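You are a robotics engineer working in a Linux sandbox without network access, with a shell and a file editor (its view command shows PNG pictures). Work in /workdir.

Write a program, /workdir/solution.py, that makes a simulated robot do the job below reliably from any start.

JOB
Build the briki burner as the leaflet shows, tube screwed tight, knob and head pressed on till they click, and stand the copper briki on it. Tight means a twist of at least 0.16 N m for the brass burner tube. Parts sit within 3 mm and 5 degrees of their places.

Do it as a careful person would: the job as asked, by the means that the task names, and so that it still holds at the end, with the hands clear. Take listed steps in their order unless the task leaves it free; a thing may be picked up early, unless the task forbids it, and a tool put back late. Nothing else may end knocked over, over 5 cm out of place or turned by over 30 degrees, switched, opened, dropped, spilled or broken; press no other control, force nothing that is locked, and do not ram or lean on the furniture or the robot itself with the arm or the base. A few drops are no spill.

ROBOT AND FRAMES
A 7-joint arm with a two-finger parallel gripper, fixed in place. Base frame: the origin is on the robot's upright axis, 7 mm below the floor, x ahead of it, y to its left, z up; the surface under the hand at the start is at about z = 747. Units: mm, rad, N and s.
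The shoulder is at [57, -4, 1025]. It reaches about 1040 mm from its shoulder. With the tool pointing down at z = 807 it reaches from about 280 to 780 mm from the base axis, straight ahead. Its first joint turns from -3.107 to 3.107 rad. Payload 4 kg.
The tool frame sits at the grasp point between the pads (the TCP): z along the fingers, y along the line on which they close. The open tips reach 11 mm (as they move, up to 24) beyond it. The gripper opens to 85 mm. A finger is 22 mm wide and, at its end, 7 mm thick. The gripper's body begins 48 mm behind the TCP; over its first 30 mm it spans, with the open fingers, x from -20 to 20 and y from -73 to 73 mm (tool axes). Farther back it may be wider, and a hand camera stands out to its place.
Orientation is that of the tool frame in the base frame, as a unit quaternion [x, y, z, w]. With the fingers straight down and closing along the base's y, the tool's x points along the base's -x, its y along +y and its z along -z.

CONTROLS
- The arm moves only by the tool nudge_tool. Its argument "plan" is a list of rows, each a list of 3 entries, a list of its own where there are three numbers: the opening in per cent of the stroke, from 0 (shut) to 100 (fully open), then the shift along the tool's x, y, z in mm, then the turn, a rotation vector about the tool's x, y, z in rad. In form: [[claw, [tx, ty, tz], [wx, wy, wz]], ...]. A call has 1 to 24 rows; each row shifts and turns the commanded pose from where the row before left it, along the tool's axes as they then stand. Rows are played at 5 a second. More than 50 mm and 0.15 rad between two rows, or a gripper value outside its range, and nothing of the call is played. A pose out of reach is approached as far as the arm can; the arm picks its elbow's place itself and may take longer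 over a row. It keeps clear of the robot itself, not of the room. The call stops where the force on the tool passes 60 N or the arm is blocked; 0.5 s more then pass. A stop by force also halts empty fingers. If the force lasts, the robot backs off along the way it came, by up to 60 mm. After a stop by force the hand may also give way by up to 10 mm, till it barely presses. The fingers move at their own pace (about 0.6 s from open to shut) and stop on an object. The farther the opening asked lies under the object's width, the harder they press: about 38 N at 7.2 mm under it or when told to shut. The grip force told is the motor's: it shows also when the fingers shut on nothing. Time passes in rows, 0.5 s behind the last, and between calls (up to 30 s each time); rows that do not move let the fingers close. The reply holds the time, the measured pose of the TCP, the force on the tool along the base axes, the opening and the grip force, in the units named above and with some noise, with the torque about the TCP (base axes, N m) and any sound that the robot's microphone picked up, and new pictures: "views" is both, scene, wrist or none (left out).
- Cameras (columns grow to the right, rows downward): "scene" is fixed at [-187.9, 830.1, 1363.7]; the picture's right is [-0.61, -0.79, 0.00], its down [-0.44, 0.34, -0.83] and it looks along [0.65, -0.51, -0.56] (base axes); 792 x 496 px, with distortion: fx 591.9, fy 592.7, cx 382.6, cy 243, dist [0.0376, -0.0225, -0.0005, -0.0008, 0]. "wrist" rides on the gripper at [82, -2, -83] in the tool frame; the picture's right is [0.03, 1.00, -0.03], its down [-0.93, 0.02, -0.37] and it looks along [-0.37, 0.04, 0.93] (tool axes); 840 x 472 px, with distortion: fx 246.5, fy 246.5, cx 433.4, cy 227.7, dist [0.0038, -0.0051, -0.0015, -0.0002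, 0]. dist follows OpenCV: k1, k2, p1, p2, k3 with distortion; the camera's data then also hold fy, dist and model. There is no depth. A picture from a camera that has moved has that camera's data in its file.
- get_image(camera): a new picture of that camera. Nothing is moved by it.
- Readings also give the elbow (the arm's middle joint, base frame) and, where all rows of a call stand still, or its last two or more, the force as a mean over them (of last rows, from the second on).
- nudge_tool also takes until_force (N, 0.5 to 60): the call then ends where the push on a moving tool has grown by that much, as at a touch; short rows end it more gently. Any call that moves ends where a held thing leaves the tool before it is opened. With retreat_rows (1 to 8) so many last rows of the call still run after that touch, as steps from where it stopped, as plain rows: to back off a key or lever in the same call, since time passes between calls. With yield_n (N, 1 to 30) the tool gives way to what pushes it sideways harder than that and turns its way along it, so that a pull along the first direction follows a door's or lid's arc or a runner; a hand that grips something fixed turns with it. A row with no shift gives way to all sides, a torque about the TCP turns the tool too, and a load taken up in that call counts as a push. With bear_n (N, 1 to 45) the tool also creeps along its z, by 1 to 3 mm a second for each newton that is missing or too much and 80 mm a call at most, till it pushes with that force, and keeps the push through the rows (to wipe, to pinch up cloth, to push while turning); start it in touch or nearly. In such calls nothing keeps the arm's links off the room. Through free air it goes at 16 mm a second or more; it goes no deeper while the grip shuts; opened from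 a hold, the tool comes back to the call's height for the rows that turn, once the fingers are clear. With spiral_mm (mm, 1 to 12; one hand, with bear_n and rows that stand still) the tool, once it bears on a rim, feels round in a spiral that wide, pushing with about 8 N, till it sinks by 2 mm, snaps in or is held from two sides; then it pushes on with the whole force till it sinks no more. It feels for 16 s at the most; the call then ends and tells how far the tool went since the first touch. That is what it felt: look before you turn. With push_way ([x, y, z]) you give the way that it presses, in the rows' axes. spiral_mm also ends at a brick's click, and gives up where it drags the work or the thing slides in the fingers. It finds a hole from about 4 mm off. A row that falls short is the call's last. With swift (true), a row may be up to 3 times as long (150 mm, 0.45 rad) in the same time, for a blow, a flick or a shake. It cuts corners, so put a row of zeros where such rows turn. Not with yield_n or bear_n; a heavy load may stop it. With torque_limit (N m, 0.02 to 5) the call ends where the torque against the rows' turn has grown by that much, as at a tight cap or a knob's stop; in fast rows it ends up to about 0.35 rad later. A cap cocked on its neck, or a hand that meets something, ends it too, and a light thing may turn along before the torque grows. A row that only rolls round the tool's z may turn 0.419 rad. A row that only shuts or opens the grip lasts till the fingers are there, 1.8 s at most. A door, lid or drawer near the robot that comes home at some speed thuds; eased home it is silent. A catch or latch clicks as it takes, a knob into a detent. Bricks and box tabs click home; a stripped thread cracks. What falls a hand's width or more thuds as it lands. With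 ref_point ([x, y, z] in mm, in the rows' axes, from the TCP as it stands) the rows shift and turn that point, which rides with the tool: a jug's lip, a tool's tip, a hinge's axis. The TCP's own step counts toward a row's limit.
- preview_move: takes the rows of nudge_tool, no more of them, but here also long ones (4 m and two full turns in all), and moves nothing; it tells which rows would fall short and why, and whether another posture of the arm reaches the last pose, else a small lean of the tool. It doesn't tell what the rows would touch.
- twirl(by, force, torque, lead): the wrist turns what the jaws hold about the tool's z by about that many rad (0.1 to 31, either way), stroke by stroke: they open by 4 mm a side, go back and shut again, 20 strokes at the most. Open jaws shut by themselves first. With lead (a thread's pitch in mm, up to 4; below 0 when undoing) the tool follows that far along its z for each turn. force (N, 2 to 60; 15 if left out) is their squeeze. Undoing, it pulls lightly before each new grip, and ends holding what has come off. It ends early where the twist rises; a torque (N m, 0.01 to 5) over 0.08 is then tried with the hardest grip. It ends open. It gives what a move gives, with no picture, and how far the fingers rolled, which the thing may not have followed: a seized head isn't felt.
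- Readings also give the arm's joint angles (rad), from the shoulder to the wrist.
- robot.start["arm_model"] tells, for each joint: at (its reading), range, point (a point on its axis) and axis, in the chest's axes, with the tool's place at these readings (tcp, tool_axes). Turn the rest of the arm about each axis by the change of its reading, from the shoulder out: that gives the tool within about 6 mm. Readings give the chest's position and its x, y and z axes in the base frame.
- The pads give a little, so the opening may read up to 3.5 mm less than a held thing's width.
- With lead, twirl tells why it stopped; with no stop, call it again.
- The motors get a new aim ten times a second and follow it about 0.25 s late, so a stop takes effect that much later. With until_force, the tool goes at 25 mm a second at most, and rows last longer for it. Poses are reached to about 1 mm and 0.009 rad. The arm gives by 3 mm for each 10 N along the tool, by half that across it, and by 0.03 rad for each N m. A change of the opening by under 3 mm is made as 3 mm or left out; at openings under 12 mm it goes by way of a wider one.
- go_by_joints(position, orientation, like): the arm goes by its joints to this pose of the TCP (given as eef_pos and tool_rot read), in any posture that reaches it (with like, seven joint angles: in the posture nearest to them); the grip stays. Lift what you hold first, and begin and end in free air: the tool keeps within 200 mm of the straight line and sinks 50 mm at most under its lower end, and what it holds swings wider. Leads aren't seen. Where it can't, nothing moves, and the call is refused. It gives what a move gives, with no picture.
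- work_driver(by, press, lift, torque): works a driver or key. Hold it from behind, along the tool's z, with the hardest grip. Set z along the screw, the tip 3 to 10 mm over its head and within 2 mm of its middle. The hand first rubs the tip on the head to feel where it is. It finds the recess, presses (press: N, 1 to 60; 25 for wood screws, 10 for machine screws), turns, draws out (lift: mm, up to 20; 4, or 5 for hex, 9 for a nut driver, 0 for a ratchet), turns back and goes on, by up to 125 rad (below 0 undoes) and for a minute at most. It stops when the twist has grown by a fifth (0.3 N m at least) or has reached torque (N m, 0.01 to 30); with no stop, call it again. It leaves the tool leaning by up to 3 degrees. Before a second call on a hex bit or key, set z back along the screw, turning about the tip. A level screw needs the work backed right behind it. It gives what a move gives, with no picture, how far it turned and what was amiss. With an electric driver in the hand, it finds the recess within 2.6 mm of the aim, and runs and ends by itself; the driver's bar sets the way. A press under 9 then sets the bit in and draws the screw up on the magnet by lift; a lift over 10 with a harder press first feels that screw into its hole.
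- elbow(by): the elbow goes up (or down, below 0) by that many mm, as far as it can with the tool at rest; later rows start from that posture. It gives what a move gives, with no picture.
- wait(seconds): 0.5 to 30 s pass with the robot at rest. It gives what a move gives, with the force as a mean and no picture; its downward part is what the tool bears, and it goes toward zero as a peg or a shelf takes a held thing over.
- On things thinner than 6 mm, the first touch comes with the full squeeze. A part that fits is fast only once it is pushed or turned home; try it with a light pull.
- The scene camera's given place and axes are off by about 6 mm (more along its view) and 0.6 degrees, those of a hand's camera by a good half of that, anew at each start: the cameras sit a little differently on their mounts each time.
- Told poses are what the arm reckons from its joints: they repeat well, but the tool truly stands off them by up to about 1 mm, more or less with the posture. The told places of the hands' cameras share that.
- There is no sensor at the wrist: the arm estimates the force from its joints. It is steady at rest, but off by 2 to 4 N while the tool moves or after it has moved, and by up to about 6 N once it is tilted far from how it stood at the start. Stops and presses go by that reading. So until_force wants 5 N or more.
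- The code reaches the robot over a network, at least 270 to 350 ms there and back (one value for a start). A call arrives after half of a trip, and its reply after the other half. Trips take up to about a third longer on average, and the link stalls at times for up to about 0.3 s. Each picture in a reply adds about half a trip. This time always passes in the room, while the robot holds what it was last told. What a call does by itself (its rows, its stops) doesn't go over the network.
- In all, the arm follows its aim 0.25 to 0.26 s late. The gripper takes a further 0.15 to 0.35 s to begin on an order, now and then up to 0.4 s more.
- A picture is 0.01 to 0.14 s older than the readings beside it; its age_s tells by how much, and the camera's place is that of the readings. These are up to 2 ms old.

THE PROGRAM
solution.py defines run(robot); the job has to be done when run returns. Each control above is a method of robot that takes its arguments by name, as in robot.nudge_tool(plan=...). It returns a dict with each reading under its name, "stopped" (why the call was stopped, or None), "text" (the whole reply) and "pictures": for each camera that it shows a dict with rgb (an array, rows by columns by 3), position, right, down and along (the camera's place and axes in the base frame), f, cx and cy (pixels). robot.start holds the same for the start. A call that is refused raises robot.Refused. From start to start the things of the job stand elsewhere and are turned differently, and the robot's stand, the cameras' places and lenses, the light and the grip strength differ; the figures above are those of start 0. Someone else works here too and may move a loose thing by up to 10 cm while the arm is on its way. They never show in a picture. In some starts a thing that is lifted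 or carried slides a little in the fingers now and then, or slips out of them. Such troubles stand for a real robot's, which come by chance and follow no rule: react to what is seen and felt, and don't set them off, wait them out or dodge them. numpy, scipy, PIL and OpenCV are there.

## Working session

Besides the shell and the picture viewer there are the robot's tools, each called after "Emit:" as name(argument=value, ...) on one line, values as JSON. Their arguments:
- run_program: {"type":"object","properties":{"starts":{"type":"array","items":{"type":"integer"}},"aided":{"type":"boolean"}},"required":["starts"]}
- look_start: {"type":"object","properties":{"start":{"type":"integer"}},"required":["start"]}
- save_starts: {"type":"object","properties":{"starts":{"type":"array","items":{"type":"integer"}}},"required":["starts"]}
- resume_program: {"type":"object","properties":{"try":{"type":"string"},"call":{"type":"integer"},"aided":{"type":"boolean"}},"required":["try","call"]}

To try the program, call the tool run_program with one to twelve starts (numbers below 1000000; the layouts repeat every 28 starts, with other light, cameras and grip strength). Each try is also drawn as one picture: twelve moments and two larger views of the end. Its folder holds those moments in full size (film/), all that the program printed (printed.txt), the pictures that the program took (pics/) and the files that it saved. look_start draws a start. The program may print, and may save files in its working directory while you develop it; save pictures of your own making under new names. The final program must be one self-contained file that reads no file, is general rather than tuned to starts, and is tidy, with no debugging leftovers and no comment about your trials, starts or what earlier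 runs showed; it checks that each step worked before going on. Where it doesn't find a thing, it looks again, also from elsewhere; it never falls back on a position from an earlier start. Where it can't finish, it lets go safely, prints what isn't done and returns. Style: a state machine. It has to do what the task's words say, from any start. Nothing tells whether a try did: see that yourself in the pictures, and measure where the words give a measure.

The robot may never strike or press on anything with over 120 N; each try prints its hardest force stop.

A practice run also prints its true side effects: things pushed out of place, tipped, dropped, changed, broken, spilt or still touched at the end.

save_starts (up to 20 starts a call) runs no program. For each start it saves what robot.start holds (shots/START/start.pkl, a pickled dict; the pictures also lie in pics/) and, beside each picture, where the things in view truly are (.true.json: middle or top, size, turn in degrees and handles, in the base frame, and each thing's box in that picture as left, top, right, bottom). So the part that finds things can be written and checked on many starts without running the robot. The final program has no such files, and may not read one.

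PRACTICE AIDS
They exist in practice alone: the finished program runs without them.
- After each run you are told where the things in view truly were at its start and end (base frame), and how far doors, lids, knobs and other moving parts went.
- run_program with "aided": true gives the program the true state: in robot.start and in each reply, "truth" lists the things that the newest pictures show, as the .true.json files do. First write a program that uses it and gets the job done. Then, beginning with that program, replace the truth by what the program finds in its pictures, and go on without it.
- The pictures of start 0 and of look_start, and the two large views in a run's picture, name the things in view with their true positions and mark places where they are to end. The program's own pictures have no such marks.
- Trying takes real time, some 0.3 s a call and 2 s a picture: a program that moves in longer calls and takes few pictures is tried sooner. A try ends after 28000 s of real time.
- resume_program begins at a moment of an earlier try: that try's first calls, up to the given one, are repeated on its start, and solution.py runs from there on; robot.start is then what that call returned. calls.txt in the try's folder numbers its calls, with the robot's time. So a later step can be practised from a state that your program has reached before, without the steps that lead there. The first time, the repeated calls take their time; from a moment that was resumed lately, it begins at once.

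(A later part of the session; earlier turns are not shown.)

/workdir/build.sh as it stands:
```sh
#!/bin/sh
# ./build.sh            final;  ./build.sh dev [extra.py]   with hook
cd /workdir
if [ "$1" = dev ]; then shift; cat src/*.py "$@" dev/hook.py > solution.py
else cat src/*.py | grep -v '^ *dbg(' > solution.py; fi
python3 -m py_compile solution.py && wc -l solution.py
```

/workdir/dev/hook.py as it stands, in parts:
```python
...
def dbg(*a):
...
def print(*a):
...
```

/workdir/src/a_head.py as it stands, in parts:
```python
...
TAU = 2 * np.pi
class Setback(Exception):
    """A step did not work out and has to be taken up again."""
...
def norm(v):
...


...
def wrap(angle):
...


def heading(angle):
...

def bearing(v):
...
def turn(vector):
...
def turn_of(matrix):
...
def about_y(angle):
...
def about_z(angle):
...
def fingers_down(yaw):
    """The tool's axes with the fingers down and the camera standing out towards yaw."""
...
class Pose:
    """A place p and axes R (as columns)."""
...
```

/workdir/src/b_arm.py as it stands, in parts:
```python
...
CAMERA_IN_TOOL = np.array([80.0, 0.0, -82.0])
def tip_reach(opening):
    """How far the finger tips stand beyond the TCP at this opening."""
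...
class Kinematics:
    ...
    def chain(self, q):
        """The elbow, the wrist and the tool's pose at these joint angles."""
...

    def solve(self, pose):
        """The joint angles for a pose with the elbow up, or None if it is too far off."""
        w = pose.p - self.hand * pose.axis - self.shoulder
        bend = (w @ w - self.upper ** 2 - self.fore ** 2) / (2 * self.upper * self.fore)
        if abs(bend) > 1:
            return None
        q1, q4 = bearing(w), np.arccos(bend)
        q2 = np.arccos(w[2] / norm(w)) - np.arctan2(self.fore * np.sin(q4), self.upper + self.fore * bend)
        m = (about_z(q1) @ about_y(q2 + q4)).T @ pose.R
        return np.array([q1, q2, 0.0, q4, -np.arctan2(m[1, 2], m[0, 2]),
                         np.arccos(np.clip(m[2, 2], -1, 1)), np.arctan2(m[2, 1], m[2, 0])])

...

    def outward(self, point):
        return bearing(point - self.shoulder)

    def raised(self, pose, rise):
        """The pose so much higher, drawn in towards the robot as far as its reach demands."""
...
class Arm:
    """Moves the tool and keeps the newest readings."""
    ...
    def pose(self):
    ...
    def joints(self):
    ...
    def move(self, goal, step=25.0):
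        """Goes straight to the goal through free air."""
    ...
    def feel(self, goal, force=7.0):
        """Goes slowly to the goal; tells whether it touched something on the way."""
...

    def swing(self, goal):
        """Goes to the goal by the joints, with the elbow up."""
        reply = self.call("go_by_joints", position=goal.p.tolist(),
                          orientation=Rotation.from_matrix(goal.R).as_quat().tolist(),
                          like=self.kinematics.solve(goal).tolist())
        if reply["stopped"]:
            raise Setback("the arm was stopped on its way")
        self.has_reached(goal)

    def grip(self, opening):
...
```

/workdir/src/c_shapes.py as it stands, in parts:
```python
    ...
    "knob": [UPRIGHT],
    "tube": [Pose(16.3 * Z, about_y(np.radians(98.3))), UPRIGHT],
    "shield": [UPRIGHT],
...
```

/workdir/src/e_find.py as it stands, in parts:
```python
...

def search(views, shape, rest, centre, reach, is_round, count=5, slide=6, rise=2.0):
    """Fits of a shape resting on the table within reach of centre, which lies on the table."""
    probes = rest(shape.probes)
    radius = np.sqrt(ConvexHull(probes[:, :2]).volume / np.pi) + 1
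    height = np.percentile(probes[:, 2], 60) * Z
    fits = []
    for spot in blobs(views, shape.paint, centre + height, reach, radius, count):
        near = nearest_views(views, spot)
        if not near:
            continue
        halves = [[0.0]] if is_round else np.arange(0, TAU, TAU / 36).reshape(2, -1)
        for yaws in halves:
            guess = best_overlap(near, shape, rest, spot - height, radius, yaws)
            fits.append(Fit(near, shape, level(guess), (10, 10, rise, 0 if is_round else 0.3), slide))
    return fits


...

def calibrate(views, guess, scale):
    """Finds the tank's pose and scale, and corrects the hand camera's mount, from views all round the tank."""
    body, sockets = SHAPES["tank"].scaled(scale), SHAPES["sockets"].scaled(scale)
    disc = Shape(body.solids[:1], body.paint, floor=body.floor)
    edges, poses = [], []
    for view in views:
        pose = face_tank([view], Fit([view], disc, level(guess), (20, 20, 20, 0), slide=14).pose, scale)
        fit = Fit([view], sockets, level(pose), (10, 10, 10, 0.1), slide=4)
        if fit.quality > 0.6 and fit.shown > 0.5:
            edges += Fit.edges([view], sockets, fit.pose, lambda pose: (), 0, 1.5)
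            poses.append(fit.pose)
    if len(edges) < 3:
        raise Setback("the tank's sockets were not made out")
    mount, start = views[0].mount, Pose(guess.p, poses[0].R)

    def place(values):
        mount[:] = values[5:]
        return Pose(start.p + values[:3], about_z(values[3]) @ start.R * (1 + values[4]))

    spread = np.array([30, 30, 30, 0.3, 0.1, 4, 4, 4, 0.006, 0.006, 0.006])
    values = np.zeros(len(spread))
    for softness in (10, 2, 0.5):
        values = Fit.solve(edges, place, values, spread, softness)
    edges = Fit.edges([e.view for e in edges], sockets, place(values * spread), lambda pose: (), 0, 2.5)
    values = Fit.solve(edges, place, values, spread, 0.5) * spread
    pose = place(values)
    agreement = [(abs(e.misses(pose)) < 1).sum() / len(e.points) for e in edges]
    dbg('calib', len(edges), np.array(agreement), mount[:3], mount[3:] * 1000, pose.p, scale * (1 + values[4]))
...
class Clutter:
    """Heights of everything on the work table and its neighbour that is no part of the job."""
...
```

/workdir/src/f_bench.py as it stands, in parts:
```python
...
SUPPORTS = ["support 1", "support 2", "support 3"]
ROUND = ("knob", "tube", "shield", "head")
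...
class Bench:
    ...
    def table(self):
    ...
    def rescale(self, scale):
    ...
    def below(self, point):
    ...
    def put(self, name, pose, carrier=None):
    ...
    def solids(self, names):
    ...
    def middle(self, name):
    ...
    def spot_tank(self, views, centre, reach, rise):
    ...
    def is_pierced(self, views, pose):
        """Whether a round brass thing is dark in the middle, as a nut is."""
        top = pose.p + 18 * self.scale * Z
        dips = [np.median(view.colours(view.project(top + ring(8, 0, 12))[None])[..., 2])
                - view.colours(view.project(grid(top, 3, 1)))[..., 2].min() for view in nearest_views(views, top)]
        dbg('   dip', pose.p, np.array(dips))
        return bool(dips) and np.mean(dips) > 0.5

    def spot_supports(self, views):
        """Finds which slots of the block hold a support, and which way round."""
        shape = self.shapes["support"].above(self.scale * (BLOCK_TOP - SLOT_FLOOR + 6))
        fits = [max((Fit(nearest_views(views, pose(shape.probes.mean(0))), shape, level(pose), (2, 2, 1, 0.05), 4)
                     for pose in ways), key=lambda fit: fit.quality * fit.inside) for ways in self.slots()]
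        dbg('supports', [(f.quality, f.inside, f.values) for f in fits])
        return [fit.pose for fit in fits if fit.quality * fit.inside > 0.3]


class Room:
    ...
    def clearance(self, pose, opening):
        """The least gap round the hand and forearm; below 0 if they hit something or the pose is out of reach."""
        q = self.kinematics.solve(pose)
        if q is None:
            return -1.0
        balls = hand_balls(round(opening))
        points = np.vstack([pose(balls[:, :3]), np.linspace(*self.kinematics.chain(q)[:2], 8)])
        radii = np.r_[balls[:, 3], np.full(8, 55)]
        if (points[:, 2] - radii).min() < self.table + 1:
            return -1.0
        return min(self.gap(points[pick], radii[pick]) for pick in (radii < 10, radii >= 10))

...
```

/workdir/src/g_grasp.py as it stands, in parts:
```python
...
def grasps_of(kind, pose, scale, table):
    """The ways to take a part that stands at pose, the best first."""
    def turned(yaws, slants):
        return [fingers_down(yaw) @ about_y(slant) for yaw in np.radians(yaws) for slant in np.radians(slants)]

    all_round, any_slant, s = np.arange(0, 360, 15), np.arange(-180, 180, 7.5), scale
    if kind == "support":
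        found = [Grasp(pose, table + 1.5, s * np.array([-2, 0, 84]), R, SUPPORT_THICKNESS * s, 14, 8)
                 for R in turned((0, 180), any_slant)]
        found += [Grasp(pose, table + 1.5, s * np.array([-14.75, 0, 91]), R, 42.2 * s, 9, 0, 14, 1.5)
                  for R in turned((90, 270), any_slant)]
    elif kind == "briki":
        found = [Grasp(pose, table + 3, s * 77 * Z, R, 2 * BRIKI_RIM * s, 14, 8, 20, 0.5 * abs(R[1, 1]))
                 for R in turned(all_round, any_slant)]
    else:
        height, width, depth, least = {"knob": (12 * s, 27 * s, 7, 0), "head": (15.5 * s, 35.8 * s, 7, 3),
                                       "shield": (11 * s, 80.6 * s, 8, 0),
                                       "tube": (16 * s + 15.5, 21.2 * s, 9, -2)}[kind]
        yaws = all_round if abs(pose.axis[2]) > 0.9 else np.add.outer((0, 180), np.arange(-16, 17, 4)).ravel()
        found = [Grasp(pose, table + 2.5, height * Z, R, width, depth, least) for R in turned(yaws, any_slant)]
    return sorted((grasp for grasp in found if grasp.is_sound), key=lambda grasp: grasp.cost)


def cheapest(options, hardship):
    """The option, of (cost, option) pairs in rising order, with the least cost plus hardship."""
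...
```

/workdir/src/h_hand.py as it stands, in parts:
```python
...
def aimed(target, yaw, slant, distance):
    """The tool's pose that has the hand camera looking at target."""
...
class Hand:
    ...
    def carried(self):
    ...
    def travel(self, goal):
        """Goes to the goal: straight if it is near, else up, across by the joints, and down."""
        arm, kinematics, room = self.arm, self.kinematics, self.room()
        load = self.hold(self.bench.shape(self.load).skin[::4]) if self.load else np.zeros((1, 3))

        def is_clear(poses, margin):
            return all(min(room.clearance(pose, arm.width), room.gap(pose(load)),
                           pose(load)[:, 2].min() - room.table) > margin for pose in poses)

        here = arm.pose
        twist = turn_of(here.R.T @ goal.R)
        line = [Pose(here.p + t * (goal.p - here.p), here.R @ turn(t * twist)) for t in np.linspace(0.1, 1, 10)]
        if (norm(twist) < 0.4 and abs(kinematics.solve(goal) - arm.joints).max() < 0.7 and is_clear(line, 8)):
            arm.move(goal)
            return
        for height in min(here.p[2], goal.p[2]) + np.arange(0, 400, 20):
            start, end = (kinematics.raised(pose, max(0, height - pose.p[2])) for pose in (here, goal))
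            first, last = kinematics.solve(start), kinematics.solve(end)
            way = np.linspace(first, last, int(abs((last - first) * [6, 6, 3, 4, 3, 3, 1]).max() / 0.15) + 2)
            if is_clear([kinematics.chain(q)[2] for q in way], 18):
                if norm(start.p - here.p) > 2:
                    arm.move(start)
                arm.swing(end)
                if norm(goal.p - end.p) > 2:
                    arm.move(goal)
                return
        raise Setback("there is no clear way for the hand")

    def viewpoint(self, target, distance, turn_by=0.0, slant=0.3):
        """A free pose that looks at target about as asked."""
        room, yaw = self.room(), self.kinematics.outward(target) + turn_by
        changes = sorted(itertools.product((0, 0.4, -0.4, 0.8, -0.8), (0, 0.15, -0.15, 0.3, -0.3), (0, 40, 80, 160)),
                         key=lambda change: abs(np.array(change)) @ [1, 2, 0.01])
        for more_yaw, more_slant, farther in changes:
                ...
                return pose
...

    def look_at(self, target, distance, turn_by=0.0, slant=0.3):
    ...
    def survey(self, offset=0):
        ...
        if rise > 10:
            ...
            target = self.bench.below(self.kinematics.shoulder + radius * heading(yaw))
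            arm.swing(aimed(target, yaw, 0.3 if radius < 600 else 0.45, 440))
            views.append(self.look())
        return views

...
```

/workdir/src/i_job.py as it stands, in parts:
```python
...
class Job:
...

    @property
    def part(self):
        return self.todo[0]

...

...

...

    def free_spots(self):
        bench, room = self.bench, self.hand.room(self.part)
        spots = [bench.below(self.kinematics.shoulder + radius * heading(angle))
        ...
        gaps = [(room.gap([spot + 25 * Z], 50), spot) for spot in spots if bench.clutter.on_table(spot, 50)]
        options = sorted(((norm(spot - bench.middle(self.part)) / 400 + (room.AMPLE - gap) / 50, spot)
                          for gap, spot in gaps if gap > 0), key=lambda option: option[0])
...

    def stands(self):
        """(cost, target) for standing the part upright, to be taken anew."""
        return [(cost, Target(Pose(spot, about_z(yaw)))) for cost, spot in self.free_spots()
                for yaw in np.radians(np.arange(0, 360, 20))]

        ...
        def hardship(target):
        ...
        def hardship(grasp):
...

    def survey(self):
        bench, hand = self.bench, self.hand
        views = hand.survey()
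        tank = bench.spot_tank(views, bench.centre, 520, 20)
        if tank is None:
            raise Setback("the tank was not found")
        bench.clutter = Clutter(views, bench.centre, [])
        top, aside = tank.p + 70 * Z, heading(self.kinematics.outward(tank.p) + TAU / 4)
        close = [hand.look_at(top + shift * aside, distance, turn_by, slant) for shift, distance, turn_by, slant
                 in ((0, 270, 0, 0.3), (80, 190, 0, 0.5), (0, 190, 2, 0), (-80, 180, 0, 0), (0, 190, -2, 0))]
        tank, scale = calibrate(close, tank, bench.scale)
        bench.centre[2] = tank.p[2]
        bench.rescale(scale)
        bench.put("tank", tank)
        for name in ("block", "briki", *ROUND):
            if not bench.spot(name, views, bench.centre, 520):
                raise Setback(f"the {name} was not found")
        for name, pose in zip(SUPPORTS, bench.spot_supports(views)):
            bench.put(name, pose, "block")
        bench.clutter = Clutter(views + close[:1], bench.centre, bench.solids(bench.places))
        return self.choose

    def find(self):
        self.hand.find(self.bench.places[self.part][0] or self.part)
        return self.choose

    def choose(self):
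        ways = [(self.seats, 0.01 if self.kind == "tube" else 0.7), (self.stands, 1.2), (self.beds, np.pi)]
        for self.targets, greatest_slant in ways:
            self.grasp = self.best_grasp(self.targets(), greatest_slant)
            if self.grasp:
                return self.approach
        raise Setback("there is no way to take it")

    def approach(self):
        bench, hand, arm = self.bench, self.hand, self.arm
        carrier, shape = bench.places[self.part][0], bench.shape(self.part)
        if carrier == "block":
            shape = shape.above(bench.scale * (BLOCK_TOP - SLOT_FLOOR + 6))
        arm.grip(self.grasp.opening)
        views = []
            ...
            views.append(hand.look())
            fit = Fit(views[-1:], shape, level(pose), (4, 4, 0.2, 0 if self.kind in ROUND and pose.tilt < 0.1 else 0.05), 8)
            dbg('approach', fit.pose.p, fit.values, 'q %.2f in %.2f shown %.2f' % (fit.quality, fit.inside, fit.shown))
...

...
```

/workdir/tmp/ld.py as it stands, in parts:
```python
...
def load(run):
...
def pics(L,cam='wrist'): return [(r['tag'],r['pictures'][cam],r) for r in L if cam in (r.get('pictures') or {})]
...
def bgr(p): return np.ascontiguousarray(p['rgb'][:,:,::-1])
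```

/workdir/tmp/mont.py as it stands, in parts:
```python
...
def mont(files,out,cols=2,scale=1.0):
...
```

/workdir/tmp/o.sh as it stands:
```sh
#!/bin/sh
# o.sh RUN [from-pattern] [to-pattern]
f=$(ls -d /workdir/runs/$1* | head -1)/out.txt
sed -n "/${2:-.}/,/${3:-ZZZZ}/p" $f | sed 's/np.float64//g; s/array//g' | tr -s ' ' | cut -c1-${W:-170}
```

```bash
cd /workdir && python3 - <<'EOF'
s=open('src/b_arm.py').read()
a=s.index('    def solve(');b=s.index('    def outward(')
s=s[:a]+'''    def postures(self, pose):
        """The joint angles for a pose with the elbow up, for both ways of bending the wrist."""
        w = pose.p - self.hand * pose.axis - self.shoulder
        bend = np.clip((w @ w - self.upper ** 2 - self.fore ** 2) / (2 * self.upper * self.fore), -1, 1)
        q1, q4 = bearing(w), np.arccos(bend)
        q2 = np.arccos(w[2] / norm(w)) - np.arctan2(self.fore * np.sin(q4), self.upper + self.fore * bend)
        m = (about_z(q1) @ about_y(q2 + q4)).T @ pose.R
        q5, q6, q7 = -np.arctan2(m[1, 2], m[0, 2]), np.arccos(np.clip(m[2, 2], -1, 1)), np.arctan2(m[2, 1], m[2, 0])
        return np.array([[q1, q2, 0, q4, q5, q6, q7], [q1, q2, 0, q4, wrap(q5 + np.pi), -q6, wrap(q7 + np.pi)]])

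    def leeway(self, q):
        """How far joint angles stay from their ends and from awkward postures; below 0 they won't do."""
        return min((q - self.low).min() - 0.1, (self.high - q).min() - 0.1,
                   q[3] - 0.22, 2.3 - abs(q[4]), abs(q[5]) - 0.2)

    def solve(self, pose):
        return max(self.postures(pose), key=self.leeway)

    def slack(self, pose):
        return self.leeway(self.solve(pose))

    def legs(self, first, last):
        """Postures on the way between two others, so close that the tool runs nearly straight between them."""
        for count in range(1, 6):
            way = np.linspace(first, last, 2 * count + 1)
            places = np.array([self.chain(q)[2].p for q in way])
            bulge = places[1::2] - (places[:-1:2] + places[2::2]) / 2
            if norm(bulge).max() < 130 and bulge[:, 2].min() > -35:
                break
        return way[2::2]

'''+s[b:]
s=s.replace('''    def swing(self, goal):
        """Goes to the goal by the joints, with the elbow up."""''','''    def swing(self, goal, posture):
        """Goes to the goal by the joints."""''').replace('like=self.kinematics.solve(goal).tolist()','like=posture.tolist()')
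open('src/b_arm.py','w').write(s)
s=open('src/f_bench.py').read()
s=s.replace('''below 0 if they hit something or the pose is out of reach."""
        q = self.kinematics.solve(pose)
        if q is None:
            return -1.0
''','''below 0 if they touch the table."""
        q = self.kinematics.postures(pose)[0]
''')
open('src/f_bench.py','w').write(s)
s=open('src/h_hand.py').read()
a=s.index('        here = arm.pose\n');b=s.index('    def viewpoint')
s=s[:a]+'''        def nearest_first(postures):
            return sorted(postures, key=lambda q: abs(q - arm.joints).sum())

        here = arm.aim
        twist = turn_of(here.R.T @ goal.R)
        line = [Pose(here.p + t * (goal.p - here.p), here.R @ turn(t * twist)) for t in np.linspace(0.1, 1, 10)]
        posture = nearest_first(kinematics.postures(goal))[0]
        if (norm(twist) < 0.4 and abs(posture - arm.joints).max() < 0.7 and kinematics.leeway(posture) >= 0
                and is_clear(line, 10)):
            arm.move(goal)
            return
        for height in min(here.p[2], goal.p[2]) + np.arange(0, 400, 20):
            start, end = (kinematics.raised(pose, max(0, height - pose.p[2])) for pose in (here, goal))
            first = nearest_first(kinematics.postures(start))[0]
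            last = min(kinematics.postures(end), key=lambda q: abs(q - kinematics.solve(goal)).sum())
            way = np.linspace(first, last, int(abs((last - first) * [6, 6, 3, 4, 3, 3, 1]).max() / 0.15) + 2)
            if kinematics.leeway(last) > -0.1 and is_clear((kinematics.chain(q)[2] for q in way), 18):
                if norm(start.p - here.p) > 2:
                    arm.move(start)
                for q in kinematics.legs(arm.joints, last)[:-1]:
                    arm.swing(kinematics.chain(q)[2], q)
                arm.swing(end, last)
                if norm(goal.p - end.p) > 2:
                    arm.move(goal)
                return
        raise Setback("there is no clear way for the hand")

'''+s[b:]
s=s.replace('''            arm.swing(aimed(target, yaw, 0.3 if radius < 600 else 0.45, 440))
''','''            pose = aimed(target, yaw, 0.3 if radius < 600 else 0.45, 440)
            arm.swing(pose, self.kinematics.solve(pose))
''')
open('src/h_hand.py','w').write(s)
EOF
./build.sh dev
```

```text
1526 solution.py
```

Emit:
run_program(starts=[30], aided=true)

```text
start 30: the program ran to its end; ended at 118 s after 57 calls; force stops 0; side effects: none; picture: runs/014_start30/film.png
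truly, at the start (base frame, mm): blue burner tank middle [579.0, 355.0, 775.0], turned -37.0 degrees; steel wind shield middle [407.0, 479.0, 748.0], turned 59.0 degrees; black pot support middle [554.0, 181.0, 791.0], turned -59.0 degrees; black pot support middle [587.0, 201.0, 791.0], turned -59.0 degrees; black pot support middle [620.0, 220.0, 791.0], turned -59.0 degrees; copper briki middle [730.0, 119.0, 790.0], turned -145.0 degrees; black valve knob middle [671.0, 412.0, 750.0], turned 73.0 degrees; brass burner tube middle [479.0, 280.0, 752.0], turned -141.0 degrees; brass burner head middle [537.0, 74.0, 750.0], turned -81.0 degrees; tumbler middle [350.0, 334.0, 786.0], turned 144.0 degrees; brass thumb nut middle [191.0, 541.0, 750.0], turned -85.0 degrees; blue trough lid middle [371.0, 574.0, 755.0], turned 40.0 degrees
truly, at the end (base frame, mm): blue burner tank middle [579.0, 355.0, 775.0], turned -37.0 degrees; steel wind shield middle [407.0, 479.0, 748.0], turned 59.0 degrees; black pot support middle [554.0, 181.0, 791.0], turned -59.0 degrees; black pot support middle [587.0, 201.0, 791.0], turned -59.0 degrees; black pot support middle [620.0, 220.0, 791.0], turned -59.0 degrees; copper briki middle [730.0, 119.0, 790.0], turned -145.0 degrees; black valve knob middle [552.0, 318.0, 796.0], turned 82.0 degrees; brass burner tube middle [470.0, 272.0, 752.0], turned -90.0 degrees; brass burner head middle [537.0, 74.0, 750.0], turned -81.0 degrees; tumbler middle [350.0, 334.0, 786.0], turned 144.0 degrees; small parts block middle [595.0, 187.0, 753.0], turned -59.0 degrees; blue trough lid middle [371.0, 574.0, 755.0], turned 40.0 degrees; brass thumb nut middle [191.0, 541.0, 750.0], turned -85.0 degrees; batter sieve middle [324.0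, 629.0, 752.0], turned 40.0 degrees; briki burner leaflet middle [777.0, 557.0, 877.0], turned -47.0 degrees
```

```bash
cd /workdir; W=420 tmp/o.sh 014 "STATE carry .'tube" | grep -v 'travel\|<approach\|<pick\|stopped in row\|go<move' | head -120
```

```text
(no output)
```

```bash
cd /workdir; W=250 tmp/o.sh 014 "STATE choose .'tube"; cd tmp; python3 -c "
from dv import *
L=load('014');print([x for x in L if 'time' in x][-1]['text'][-300:])
P=pics(L);mont([cv2.convertScaleAbs(bgr(p)[130:472,250:620],alpha=1.5) for t,p,r in P[-4:]],'a.jpg',4,1)"
```

```text
STATE choose ['tube']
grasp inf None
grasp 1.8849419475737994 ((1.1780972450961724), ([ 0.42, 0.71, 0. , 2.22, 0.73, -0.38, 2.61]))
STATE approach ['tube']
 #29 grip<approach t101 [548.9, 316.9, 865.2] F [-2.6, -1.8, -1.1] w 37.5 q3 -0.02
 #30 swing<travel<approach t108 [468.2, 267.7, 883.5] F [0.3, -1.3, -1.0] w 37.5 q3 0.00
approach [499.25 296.57 757.01] [-0.53 -0.1 -0.11 0.02] q 0.56 in 0.98 shown 1.00
 #31 go<move<approach t110 [468.4, 268.0, 817.8] F [-2.7, -0.8, 0.7] w 37.5 q3 0.04
approach [499.31 296.51 756.97] [ 0.06 -0.06 -0.04 -0. ] q 0.79 in 0.98 shown 1.00
STATE pick ['tube']
 #32 go<move<pick t111 [467.7, 267.7, 808.5] F [-1.2, -3.2, 1.0] w 37.5 q3 0.08
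 #33 go<feel<pick {'until_force': 10} t114 [468.5, 267.4, 772.5] F [-1.0, -0.8, -2.2] w 37.5 q3 0.18
 #34 grip<pick t116 [468.4, 267.6, 772.9] F [-0.8, -1.0, -1.7] w 20.0 q3 0.18
inhand [ 0.62 -0.91 0.01 0.09] q 0.86 n 28 w 20.0 19.316992943498327
 TRUE-believed(tool) [-0.23 -0.3 1.32] tilt 98 vs 98 yaw -144.0
 #35 go<move<pick t118 [469.2, 267.5, 814.1] F [-1.6, 0.5, -1.7] w 0.0 q3 0.06
 | stopped in row 5: the held thing left the tool; the commanded pose is now the measured one
PRINT tube: the hand was stopped on its way
 -2.056, 0.33, -0.894]
elbow: [273.0, 99.0, 1374.1]
joints allow a turn about the tool's z of: [3.142, -4.363]
chest position: [0.0, 0.0, 1024.7]
chest axes: [[1.0, 0.0, 0.0], [0.0, 1.0, 0.0], [0.0, 0.0, 1.0]]
stopped in row 5: the held thing left the tool; the commanded pose is now the measured one
```

View /workdir/tmp/a.jpg

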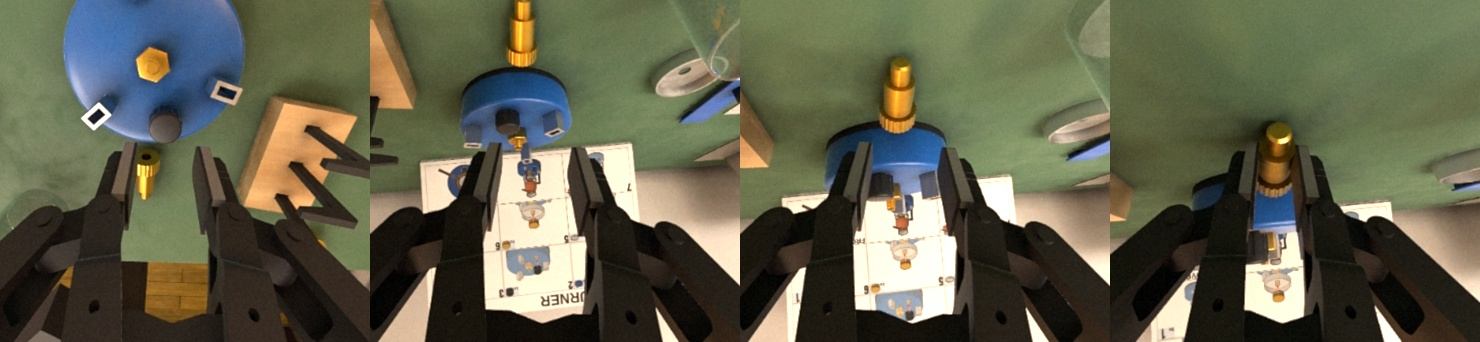

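```bash
cd /workdir && python3 - <<'EOF'
s=open('src/c_shapes.py').read()
s=s.replace('Pose(16.3 * Z','Pose(17.1 * Z')
open('src/c_shapes.py','w').write(s)
s=open('src/g_grasp.py').read()
s=s.replace('table + 2.5','table + 1.5')
open('src/g_grasp.py','w').write(s)
s=open('src/e_find.py').read()
s=s.replace('slide=6, rise=2.0','slide=6, rise=0.0').replace('def calibrate(views, guess, scale):','def calibrate(views, guess, scale, rise):').replace('[30, 30, 30, 0.3,','[30, 30, rise, 0.3,')
s=s.replace('''from views all round the tank."""''','''from views all round the tank.

    rise tells how far off the guess may be in height.
    """''')
open('src/e_find.py','w').write(s)
s=open('src/f_bench.py').read()
s=s.replace("        dbg('   dip', pose.p, np.array(dips))\n","").replace('self.table + 1:','self.table + 0.5:').replace("(f.quality, f.inside, f.values) for f in fits","'%.2f %.2f' % (f.quality, f.inside) for f in fits")
open('src/f_bench.py','w').write(s)
s=open('src/i_job.py').read()
a=s.index('    def survey(self)');b=s.index('    def find(self)')
s=s[:a]+'''    def survey(self):
        bench, hand = self.bench, self.hand
        self.overview = hand.survey()
        tank = bench.spot_tank(self.overview, bench.centre, 520, 20)
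        if tank is None:
            raise Setback("the tank was not found")
        bench.put("tank", tank)
        bench.clutter = Clutter(self.overview, bench.centre, [])
        return self.measure

    def measure(self):
        """Looks at the tank from all round and touches the table, for the scale, the camera's mount and the height."""
        bench, hand, arm = self.bench, self.hand, self.arm
        tank = bench.pose("tank")
        top, aside = tank.p + 70 * Z, heading(self.kinematics.outward(tank.p) + TAU / 4)
        views = [hand.look_at(top + shift * aside, distance, turn_by, slant) for shift, distance, turn_by, slant
                 in ((0, 270, 0, 0.3), (80, 190, 0, 0.5), (0, 190, 2, 0), (-80, 180, 0, 0), (0, 190, -2, 0))]
        tank, scale = calibrate(views, tank, bench.scale, 30)
        bench.centre[2] = tank.p[2]
        arm.grip(0)
        room = hand.room()
        options = [(cost, Pose(spot + tip_reach(0) * Z, fingers_down(self.kinematics.outward(spot) + yaw)))
                   for cost, spot in self.free_spots(tank.p) for yaw in (0, -1.2, 1.2, -2.4, 2.4)]
        touch = cheapest(options, lambda pose: room.hardship([pose + 4 * Z], 0))[1]
        if touch is None:
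            raise Setback("no bare table was found")
        hand.travel(touch + 20 * Z)
        if not arm.feel(touch + -12 * Z, 6) or abs(arm.pose.p[2] - touch.p[2]) > 7:
            raise Setback("the table was not felt where it was seen")
        bench.centre[2] = arm.pose.p[2] - tip_reach(0)
        arm.move(touch + 40 * Z)
        tank, scale = calibrate(views, Pose(bench.below(tank.p)), scale, 0)
        bench.rescale(scale)
        bench.put("tank", tank)
        return self.take_stock

    def take_stock(self):
        bench, views = self.bench, self.overview
        for name in ("block", "briki", *ROUND):
            if not bench.spot(name, views, bench.centre, 520):
                raise Setback(f"the {name} was not found")
        for name, pose in zip(SUPPORTS, bench.spot_supports(views)):
            bench.put(name, pose, "block")
        bench.clutter = Clutter(views, bench.centre, bench.solids(bench.places))
        return self.choose

    def recover(self):
        bench, hand, arm = self.bench, self.hand, self.arm
        if hand.load and arm.width < self.grasp.width / 2:
            bench.put(hand.load, Pose(bench.below(hand.carried().p)))
            hand.load = None
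        arm.move(self.kinematics.raised(arm.pose, 40), 10)
        return self.carry if hand.load else self.find

'''+s[b:]
s=s.replace('''                return

    @property''','''                self.setbacks += 1
                state = self.recover if self.setbacks < 4 else None

    @property''')
s=s.replace('''    def free_spots(self):
''','''    def free_spots(self, near):
''').replace('norm(spot - bench.middle(self.part)) / 400','norm(spot - near) / 400').replace('self.free_spots()','self.free_spots(self.bench.middle(self.part))')
s=s.replace('(4, 4, 0.2, 0 if','(4, 4, 0, 0 if')
open('src/i_job.py','w').write(s)
EOF
./build.sh dev
```

```text
1561 solution.py
```

Emit:
run_program(starts=[30], aided=true)

```text
start 30: the program ran to its end; ended at 1033 s after 625 calls; force stops 0; side effects: burner head on the floor; picture: runs/015_start30/film.png
truly, at the start (base frame, mm): blue burner tank middle [579.0, 355.0, 775.0], turned -37.0 degrees; steel wind shield middle [407.0, 479.0, 748.0], turned 59.0 degrees; black pot support middle [554.0, 181.0, 791.0], turned -59.0 degrees; black pot support middle [587.0, 201.0, 791.0], turned -59.0 degrees; black pot support middle [620.0, 220.0, 791.0], turned -59.0 degrees; copper briki middle [730.0, 119.0, 790.0], turned -145.0 degrees; black valve knob middle [671.0, 412.0, 750.0], turned 73.0 degrees; brass burner tube middle [479.0, 280.0, 752.0], turned -141.0 degrees; brass burner head middle [537.0, 74.0, 750.0], turned -81.0 degrees; tumbler middle [350.0, 334.0, 786.0], turned 144.0 degrees; brass thumb nut middle [191.0, 541.0, 750.0], turned -85.0 degrees; blue trough lid middle [371.0, 574.0, 755.0], turned 40.0 degrees
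truly, at the end (base frame, mm): blue burner tank middle [580.0, 355.0, 775.0], turned -37.0 degrees; steel wind shield middle [579.0, 354.0, 846.0], turned 141.0 degrees; black pot support middle [554.0, 181.0, 791.0], turned -59.0 degrees; black pot support middle [587.0, 201.0, 791.0], turned -59.0 degrees; black pot support middle [620.0, 220.0, 791.0], turned -59.0 degrees; copper briki middle [730.0, 119.0, 790.0], turned -145.0 degrees; black valve knob middle [552.0, 318.0, 796.0], turned 81.0 degrees; brass burner tube middle [580.0, 355.0, 826.0], turned -74.0 degrees; brass burner head middle [291.0, -15.0, 10.0], turned -60.0 degrees; tumbler middle [350.0, 334.0, 786.0], turned 144.0 degrees; brass thumb nut middle [191.0, 541.0, 750.0], turned -85.0 degrees; blue trough lid middle [371.0, 574.0, 755.0], turned 40.0 degrees; batter sieve middle [324.0, 629.0, 752.0], turned 40.0 degrees; batter trough middle [270.0, 678.0, 762.0], turned 40.0 degrees; brass thumb nut middle [86.0, 661.0, 750.0], turned -93.0 degrees
```

```bash
cd /workdir; grep 'calib\|PRINT\|feel<measure' runs/015*/out.txt; W=420 tmp/o.sh 015 "STATE carry .'tube" | grep -v 'travel\|<approach\|<pick\|stopped in row.*as was asked\|go<move' | head -70
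```

```text
calib 5 [1. 1. 1. 1. 1.] [-1.55  0.23  4.29] [ 4.07 -1.3   3.47] [578.76 355.22 740.07] 0.9103033922158393
  #18 go<feel<measure {'until_force': 6} t63 [467.1, 254.1, 764.3] F [-1.2, 0.2, 1.2] w 0.0 q3 0.03
calib 5 [1. 1. 1. 1. 1.] [-1.59  0.37  4.15] [ 4.46 -1.04  3.06] [578.76 355.2  740.26] 0.9101877011833684
PRINT head: the hand was stopped on its way
PRINT head: the hand was stopped on its way
PRINT head: the head was not found
PRINT head: the head was not found
STATE carry ['tube']
inhand [-1.52 1.06 0.02 -0.68] q 0.83 n 30 w 20.0 19.29597926508741
 TRUE-believed(tool) [-0.74 -0.35 0.03] tilt 1 vs 0 yaw -95.0
STATE seat ['tube']
 #50 go<feel<seat {'until_force': 7.0} t156 [466.0, 231.3, 781.4] F [-1.9, -2.0, -3.5] w 20.0 q3 -0.02
height 0.5 entry 0.0
 TRUE-believed(tool) [-0.44 0.27 -0.83] tilt 0 vs 0 yaw -95.0
STATE release ['tube']
 #51 grip<release t158 [466.2, 230.4, 781.6] F [-1.8, -2.1, -3.3] w 26.0 q3 -0.02
STATE choose ['tube']
grasp 0.26753746162287956 ((0.0), ([ 0.56, 0.73, 0. , 1.72, -0. , 0.69, -0.12]))
STATE approach ['tube']
approach [466.19 253.61 740.26] [-0.87 -0.75 0. 0. ] q 0.59 in 0.97 shown 1.00
approach [467.02 253.89 740.26] [0.83 0.28 0. 0. ] q 0.76 in 0.98 shown 1.00
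STATE pick ['tube']
inhand [ 1.21 -1.02 -0.01 -0. ] q 0.76 n 45 w 20.0 19.29597926508741
 TRUE-believed(tool) [ 0.52 0.83 -0.43] tilt 0 vs 0 yaw -95.0
inhand [ 0.34 -1.06 0.01 0.2 ] q 0.61 n 44 w 20.0 19.29597926508741
 TRUE-believed(tool) [0.01 0.26 0.06] tilt 0 vs 0 yaw -95.0
STATE carry ['tube']
inhand [ 1.82 0.5 -0.03 0.37] q 0.68 n 41 w 20.0 19.29597926508741
 TRUE-believed(tool) [-0.24 1.27 1.87] tilt 0 vs 0 yaw -81.0
tank [-0.18 0.15 -0.01 -0. ] q 1.00 n 92 shown 1.00
inhand [-2.6 2.46 -0.15 0.23] q 0.68 n 34 w 20.0 19.29597926508741
 TRUE-believed(tool) [-0.59 0.75 0.97] tilt 0 vs 0 yaw -81.0
tank [-0.07 -0.09 -0.05 0. ] q 1.00 n 112 shown 0.92
STATE seat ['tube']
 #66 go<feel<seat {'until_force': 7.0} t194 [578.8, 355.4, 851.2] F [-2.3, -2.2, 1.5] w 20.0 q3 -0.02
height 9.5 entry 12.7
 TRUE-believed(tool) [-0.21 0.41 1.56] tilt 0 vs 0 yaw -81.0
 #67 bear<seat {'bear_n': 10} t196 [578.8, 355.4, 851.2] F [-4.8, -4.0, 9.8] w 20.0 q3 -0.02
height 9.5 entry 12.7
 TRUE-believed(tool) [-0.21 0.41 1.56] tilt 0 vs 0 yaw -81.0
inhand [-0.47 2.3 0.04 -0.21] q 0.57 n 46 w 20.0 19.29597926508741
 TRUE-believed(tool) [-0.21 0.41 1.56] tilt 0 vs 0 yaw -81.0
 #68 seat {'by': 20, 'force': 20, 'torque': 0.25, 'lead': 1.5} t259 [579.4, 355.2, 848.0] F [-2.8, -0.1, -2.0] w 30.8 q3 0.58
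 | fingers rolled: 15.708
 | strokes: 6
height 6.3 entry 12.7
 TRUE-believed(tool) [-0.68 -0.57 1.35] tilt 0 vs 1 yaw 99.0
{'stopped': None, 'time': 258.8, 'eef_pos': [579.4, 355.2, 848.0], 'tool_rot': [-0.321, 0.947, 0.001, -0.007], 'force': [-2.8, -0.1, -2.0], 'mean force': [-2.32, -0.25, -2.23], 'wrist_torque': [-0.01, -0.46, -0.16], 'grip_width': 30.8, 'grip_force': 0.0, 'joint angles': [0.833, 0.984, 0.581, 1.018, -0.501, 1.278, -2.808], 'elbow': [302.0, 256.0, 1254.9], 'chest position': [0.0, 0.0, 1024.7], 'chest axes': [[1.0, 0.0,
 #69 seat {'by': 20, 'force': 20, 'torque': 0.25, 'lead': 1.5} t311 [579.4, 354.4, 845.4] F [-2.0, -1.5, 0.4] w 30.8 q3 0.34
 | fingers rolled: 8.762
 | strokes: 5
 | stopped: the twist at the wrist rose to the torque asked for
height 3.7 entry 12.7
 TRUE-believed(tool) [-0.41 -0.76 0.76] tilt 0 vs 1 yaw -74.0
{'stopped': 'the twist at the wrist rose to the torque asked for', 'time': 310.7, 'eef_pos': [579.4, 354.4, 845.4], 'tool_rot': [0.739, -0.674, -0.007, 0.0], 'force': [-2.0, -1.5, 0.4], 'mean force': [-2.06, -1.45, 0.35], 'wrist_torque': [0.31, -0.26, -0.15], 'grip_width': 30.8, 'grip_force': 0.0, 'joint angles': [0.735, 0.946, 0.34, 1.033, -0.307, 1.211, -1.895], 'elbow': [318.0, 225.1, 1269.0], 'chest position': [0
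STATE release ['tube']
 #70 grip<release t312 [579.4, 354.4, 845.4] F [-2.0, -1.5, 0.4] w 26.0 q3 0.34
tank [ 0.43 -0.64 -0.03 0. ] q 1.00 n 97 shown 0.87
STATE choose ['shield']
grasp 0.08954453217757306 ((0.0), ([ 0.95, 0.97, 0. , 1.28, -0. , 0.89, -1.73]))
STATE approach ['shield']
approach [406.16 478.81 740.26] [ 0.05 -0.37 0. 0. ] q 0.99 in 0.98 shown 1.00
approach [406.15 478.64 740.26] [-0.01 -0.17 0. 0. ] q 0.99 in 0.99 shown 1.00
STATE pick ['shield']
inhand [ 0.53 -0.61 0. 0.08] q 1.00 n 179 w 72.0 73.3611287153795
 TRUE-believed(tool) [ 0.34 0.07 -0.1 ] tilt 0 vs 0 yaw 59.0
inhand [ 0.36 -0.2 0. 0.12] q 0.89 n 179 w 72.0 73.3611287153795
 TRUE-believed(tool) [ 0.06 -0.07 0.4 ] tilt 0 vs 0 yaw 59.0
STATE carry ['shield']
inhand [ 0.25 -0.83 -0. -0.51] q 0.97 n 180 w 72.0 73.3611287153795
 TRUE-believed(tool) [-0.06 -0.07 -0.2 ] tilt 0 vs 0 yaw 141.0
tank [ 0.05 0.33 -0. 0. ] q 1.00 n 74 shown 0.85
inhand [-0.27 -0.22 -0. -0.11] q 1.00 n 181 w 72.0 73.3611287153795
 TRUE-believed(tool) [-0.65 0.36 -0.51] tilt 0 vs 0 yaw 141.0
tank [ 0.01 -0.2 -0.01 0. ] q 1.00 n 60 shown 0.54
STATE seat ['shield']
 #82 go<feel<seat {'until_force': 7.0} t342 [579.2, 355.0, 855.6] F [-1.7, 0.6, 1.2] w 72.0 q3 -0.03
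```

```bash
cd /workdir; W=170 tmp/o.sh 015 "STATE seat .'shield" | grep -v 'survey\|stopped in row.*as was asked\|<approach' | head -70; cd tmp; python3 -c "
from dv import *
L=load('015')
for i,r in enumerate(L):
    if 'left the tool' in (r.get('stopped') or ''):
        for q in L[i-1:i+6]: print(q['tag'],q['time'],[(t['centre'],t['tilt']) for t in q.get('truth',[]) if 'head' in t['name']])
print(len(L))
"; grep -n 'twirl' ../runs/015*/calls.txt | head -3; sed -n '100,112p' ../runs/015*/calls.txt
```

```text
STATE seat ['shield']
 #81 go<move<seat t340 [579.3, 355.1, 871.7] F [-1.0, 0.5, 0.1] w 72.0 q3 -0.03
 #82 go<feel<seat {'until_force': 7.0} t342 [579.2, 355.0, 855.6] F [-1.7, 0.6, 1.2] w 72.0 q3 -0.03
height 1.3 entry 13.2
 TRUE-believed(tool) [-0.53 0.7 0.09] tilt 0 vs 0 yaw 141.0
height 1.3 entry 13.2
 TRUE-believed(tool) [-0.53 0.7 0.09] tilt 0 vs 0 yaw 141.0
 #83 bear<seat {'bear_n': 1.5} t344 [579.3, 355.0, 855.6] F [-1.6, 0.6, 1.0] w 72.0 q3 -0.03
inhand [ 0.23 -0.41 0. 0.18] q 0.89 n 179 w 72.0 73.3611287153795
 TRUE-believed(tool) [-0.61 0.64 0.09] tilt 0 vs 0 yaw 141.0
STATE release ['shield']
 #84 grip<release t347 [579.3, 355.0, 855.6] F [-1.6, 0.7, 1.0] w 81.2 q3 -0.03
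 #85 go<move<release t348 [579.8, 355.0, 905.2] F [1.5, 0.8, -0.1] w 81.2 q3 -0.04
tank [-0.18 -0.08 0.01 -0. ] q 1.00 n 57 shown 0.53
STATE choose ['head']
grasp inf None
grasp 0.15366207129042125 ((0.0), ([ 0.16, 0.76, 0. , 1.72, -0. , 0.66, 0.37]))
STATE approach ['head']
 #87 go<move<travel t354 [536.9, 74.1, 882.0] F [-1.0, 0.1, -1.7] w 50.5 q3 -0.02
approach [536.76 74.54 740.26] [ 0.17 -0.27 0. 0. ] q 1.00 in 0.95 shown 1.00
approach [536.7 74.27 740.26] [-0.07 -0.27 0. 0. ] q 1.00 in 0.95 shown 1.00
STATE pick ['head']
 #89 go<move<pick t358 [537.2, 74.0, 806.6] F [-0.6, -1.0, -0.2] w 50.5 q3 -0.02
 #90 go<feel<pick {'until_force': 10} t361 [537.3, 73.8, 771.5] F [-0.4, 0.9, 0.7] w 50.5 q3 -0.01
 #91 grip<pick t363 [537.1, 73.5, 771.5] F [-1.1, 0.9, -0.3] w 32.5 q3 -0.01
inhand [ 0.3 -1.52 0.04 0.03] q 0.72 n 57 w 32.5 32.58471970236459
 TRUE-believed(tool) [-0.38 0.38 -0.63] tilt 0 vs 0 yaw -81.0
 #92 go<move<pick t365 [537.8, 74.0, 817.7] F [-1.5, 1.5, -1.4] w 32.5 q3 -0.02
 #93 go<move<pick t366 [536.5, 74.4, 815.0] F [0.0, 0.3, -1.2] w 32.5 q3 -0.02
inhand [-0.99 0.43 0.08 0.59] q 0.52 n 56 w 32.5 32.58471970236459
 TRUE-believed(tool) [ 0.14 0.8 -0.14] tilt 0 vs 1 yaw -82.0
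STATE carry ['head']
 #94 swing<travel<carry t370 [567.8, 44.7, 796.4] F [-0.3, 1.1, -1.1] w 32.5 q3 0.01
inhand [-1.33 1.57 -0.03 0.46] q 0.98 n 57 w 32.5 32.58471970236459
 TRUE-believed(tool) [0.48 0.52 0.27] tilt 0 vs 0 yaw -141.0
STATE seat ['head']
 #95 go<move<seat t372 [568.1, 44.3, 776.0] F [-1.7, -1.0, -0.9] w 32.5 q3 0.01
 #96 go<feel<seat {'until_force': 7.0} t374 [568.3, 44.7, 771.5] F [-3.2, -1.2, -0.9] w 32.5 q3 0.01
height 0.0 entry 0.0
 TRUE-believed(tool) [ 0.05 0.77 -0.63] tilt 0 vs 0 yaw -141.0
STATE release ['head']
 #97 grip<release t375 [568.4, 44.7, 771.5] F [-2.9, -1.2, -1.1] w 39.5 q3 0.01
 #98 go<move<release t377 [568.3, 44.8, 821.8] F [0.0, -0.8, -0.4] w 39.5 q3 0.01
STATE choose ['head']
grasp inf None
grasp 0.0849100538898067 ((0.0), ([ 0.09, 0.8 , 0. , 1.62, -0. , 0.72, -0.61]))
STATE approach ['head']
 #100 go<move<travel t381 [567.5, 44.0, 880.9] F [-1.5, 0.4, -1.7] w 50.8 q3 0.02
approach [567.87 44.7 740.26] [-0.19 0.26 0. 0. ] q 1.00 in 0.94 shown 1.00
approach [568.22 44.82 740.26] [0.35 0.12 0. 0. ] q 1.00 in 0.96 shown 1.00
STATE pick ['head']
 #102 go<move<pick t385 [568.2, 44.2, 805.3] F [-3.1, 0.3, 0.2] w 50.8 q3 0.02
 #103 go<feel<pick {'until_force': 10} t388 [567.1, 44.3, 770.8] F [-0.9, 0.4, 1.3] w 50.8 q3 0.02
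 #104 grip<pick t390 [567.2, 44.3, 770.9] F [-1.5, 0.4, 0.4] w 32.5 q3 0.02
inhand [-1.51 1.69 -0.03 -0.38] q 0.98 n 56 w 32.5 32.58471970236459
 TRUE-believed(tool) [ 0.22 -0.14 -0.64] tilt 0 vs 0 yaw -141.0
 #105 go<move<pick t392 [567.1, 44.4, 816.2] F [-0.3, -3.4, -1.2] w 32.5 q3 0.02
inhand [-1.85 2.47 -0.04 0.09] q 0.95 n 57 w 32.5 32.58471970236459
 TRUE-believed(tool) [-0.51 0.4 -0.34] tilt 0 vs 0 yaw -141.0
STATE carry ['head']
 #106 go<move<travel t394 [567.4, 44.1, 795.9] F [-2.3, -1.0, -4.6] w 32.5 q3 0.02
inhand [-2.39 2.03 -0.04 -0.09] q 0.96 n 56 w 32.5 32.58471970236459
 TRUE-believed(tool) [-0.92 0.29 -0.64] tilt 0 vs 0 yaw -141.0
STATE seat ['head']
 #107 go<move<seat t395 [566.9, 44.0, 775.0] F [-1.7, 0.5, -1.6] w 32.5 q3 0.02
 #108 go<feel<seat {'until_force': 7.0} t397 [567.5, 44.1, 770.8] F [0.0, 0.7, -1.2] w 32.5 q3 0.02
height -0.1 entry 0.0
 TRUE-believed(tool) [-0.18 -0.15 -0.74] tilt 0 vs 0 yaw -141.0
STATE release ['head']
 #109 grip<release t398 [567.6, 44.1, 770.8] F [0.1, 0.7, -1.2] w 39.5 q3 0.02
look<inhand<pick 853.0 [([567.0, 43.0, 750.0], 0)]
go<move<pick 854.9 [([580.0, 58.0, 750.0], 0)]
go<move<recover 856.7 [([580.0, 58.0, 750.0], 0)]
swing<travel<look_at 859.2 [([580.0, 58.0, 750.0], 0)]
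look<look_at<find 859.2 [([580.0, 58.0, 750.0], 0)]
grip<approach 862.4 [([580.0, 58.0, 750.0], 0)]
swing<travel<approach 865.2 [([580.0, 58.0, 750.0], 0)]
look<inhand<pick 945.0 [([525.0, 64.0, 766.0], 15)]
go<move<travel 946.2 [([304.0, -22.0, 16.0], 32)]
go<move<recover 948.0 [([291.0, -15.0, 10.0], 0)]
swing<travel<look_at 950.7 [([291.0, -15.0, 10.0], 0)]
look<look_at<find 950.7 [([291.0, -15.0, 10.0], 0)]
swing<travel<look_at 957.0 [([291.0, -15.0, 10.0], 0)]
look<look_at<find 957.0 [([291.0, -15.0, 10.0], 0)]
626
100:100 258.8 s twirl
101:101 310.7 s twirl
100 258.8 s twirl
101 310.7 s twirl
102 312.3 s nudge_tool
103 314.1 s nudge_tool
104 314.4 s get_image
105 316.6 s nudge_tool
106 318.5 s go_by_joints
107 318.8 s get_image
108 320.4 s nudge_tool
109 320.7 s get_image
110 321.9 s nudge_tool
111 325.1 s nudge_tool
112 327.2 s nudge_tool
```

```bash
cd /workdir
cat > dev/e5.py <<'EOF'
def run(robot):
    a=Arm(robot);K=a.kinematics;a.grip(60);a.move(a.pose+90*Z)
    def sw(p): a.swing(p,K.solve(p))
    c=np.array([579,355,797.]);az=K.outward(c)
    g=aimed(c,az+.1,1.4,135);sw(g+100*Z);a.move(g);robot.get_image(camera='wrist');a.move(g+100*Z)
    c=np.array([537,74,750.]);az=K.outward(c)
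    for sl,d in((-.65,120),(-.75,110)):
        g=aimed(c,az+2.7,sl,d);dbg(K.solve(g),g(CAMERA_IN_TOOL),g(24*Z));sw(g+100*Z);a.feel(g,10);robot.get_image(camera='wrist');a.move(g+100*Z)
EOF
./build.sh dev dev/e5.py; cd tmp; python3 -c "
from dv import *
for sl,d in((-.65,120),(-.75,110)):
    g=aimed(np.array([537,74,750.]),2.85,sl,d);print(g(CAMERA_IN_TOOL),g(20*Z))
g=aimed(np.array([579,355,797.]),.7,1.4,135);print(g(CAMERA_IN_TOOL),g(20*Z),g([-55,0,-100]))
import cv2;im=cv2.imread('../runs/015_start30/film.png');print(im.shape)"; ls ../runs/015_start30/film
```

```text
1569 solution.py
[443.51 102.06 819.8 ] [563.63  66.01 787.02]
[445.61 101.43 804.73] [568.27  64.62 784.63]
[486.98 277.49 858.24] [553.46 333.49 762.06] [455.86 251.28 728.26]
(1000, 1280, 3)
00_0s.png
01_24s.png
02_77s.png
03_104s.png
04_130s.png
05_182s.png
06_327s.png
07_449s.png
08_554s.png
09_682s.png
10_934s.png
11_1033s.png
```

```bash
cd /workdir; cat > dev/e5.py <<'EOF'
def run(robot):
    a=Arm(robot);K=a.kinematics;a.grip(50);a.move(a.pose+90*Z)
    def sw(p):
        for q in K.legs(a.joints,K.solve(p))[:-1]: a.swing(K.chain(q)[2],q)
        a.swing(p,K.solve(p))
    g=Pose([468,268,775],fingers_down(np.radians(-142))@about_y(-.6));sw(g+130*Z);a.move(g);robot.get_image(camera='wrist');a.move(g+130*Z)
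    c=np.array([537,74,750.]);az=K.outward(c)
    g=aimed(c,az+2.7,-.75,110)+30*heading(az+2.7)+-10*Z;sw(g+120*Z);a.feel(g,10);robot.get_image(camera='wrist')
EOF
./build.sh dev dev/e5.py
```

```text
1569 solution.py
```

Emit:
resume_program(try="015_start30", call=101)

```text
start 30: the program ran to its end; ended at 347 s after 12 calls; force stops 0; side effects: the hand isn't clear of burner head; picture: runs/016_start30/film.png
truly, at the start (base frame, mm): blue burner tank middle [579.0, 355.0, 775.0], turned -37.0 degrees; steel wind shield middle [407.0, 479.0, 748.0], turned 59.0 degrees; black pot support middle [554.0, 181.0, 791.0], turned -59.0 degrees; black pot support middle [587.0, 201.0, 791.0], turned -59.0 degrees; black pot support middle [620.0, 220.0, 791.0], turned -59.0 degrees; copper briki middle [730.0, 119.0, 790.0], turned -145.0 degrees; black valve knob middle [671.0, 412.0, 750.0], turned 73.0 degrees; brass burner tube middle [479.0, 280.0, 752.0], turned -141.0 degrees; brass burner head middle [537.0, 74.0, 750.0], turned -81.0 degrees; tumbler middle [350.0, 334.0, 786.0], turned 144.0 degrees; brass thumb nut middle [191.0, 541.0, 750.0], turned -85.0 degrees; blue trough lid middle [371.0, 574.0, 755.0], turned 40.0 degrees
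truly, at the end (base frame, mm): blue burner tank middle [580.0, 355.0, 775.0], turned -37.0 degrees; steel wind shield middle [407.0, 479.0, 748.0], turned 59.0 degrees; black pot support middle [554.0, 181.0, 791.0], turned -59.0 degrees; black pot support middle [587.0, 201.0, 791.0], turned -59.0 degrees; black pot support middle [620.0, 220.0, 791.0], turned -59.0 degrees; copper briki middle [730.0, 119.0, 790.0], turned -145.0 degrees; black valve knob middle [552.0, 318.0, 796.0], turned 81.0 degrees; brass burner tube middle [580.0, 355.0, 826.0], turned -74.0 degrees; brass burner head middle [537.0, 74.0, 750.0], turned -81.0 degrees; small parts block middle [595.0, 187.0, 753.0], turned -59.0 degrees; tumbler middle [350.0, 334.0, 786.0], turned 144.0 degrees; kitchen roll middle [862.0, -78.0, 855.0], turned -131.0 degrees
```

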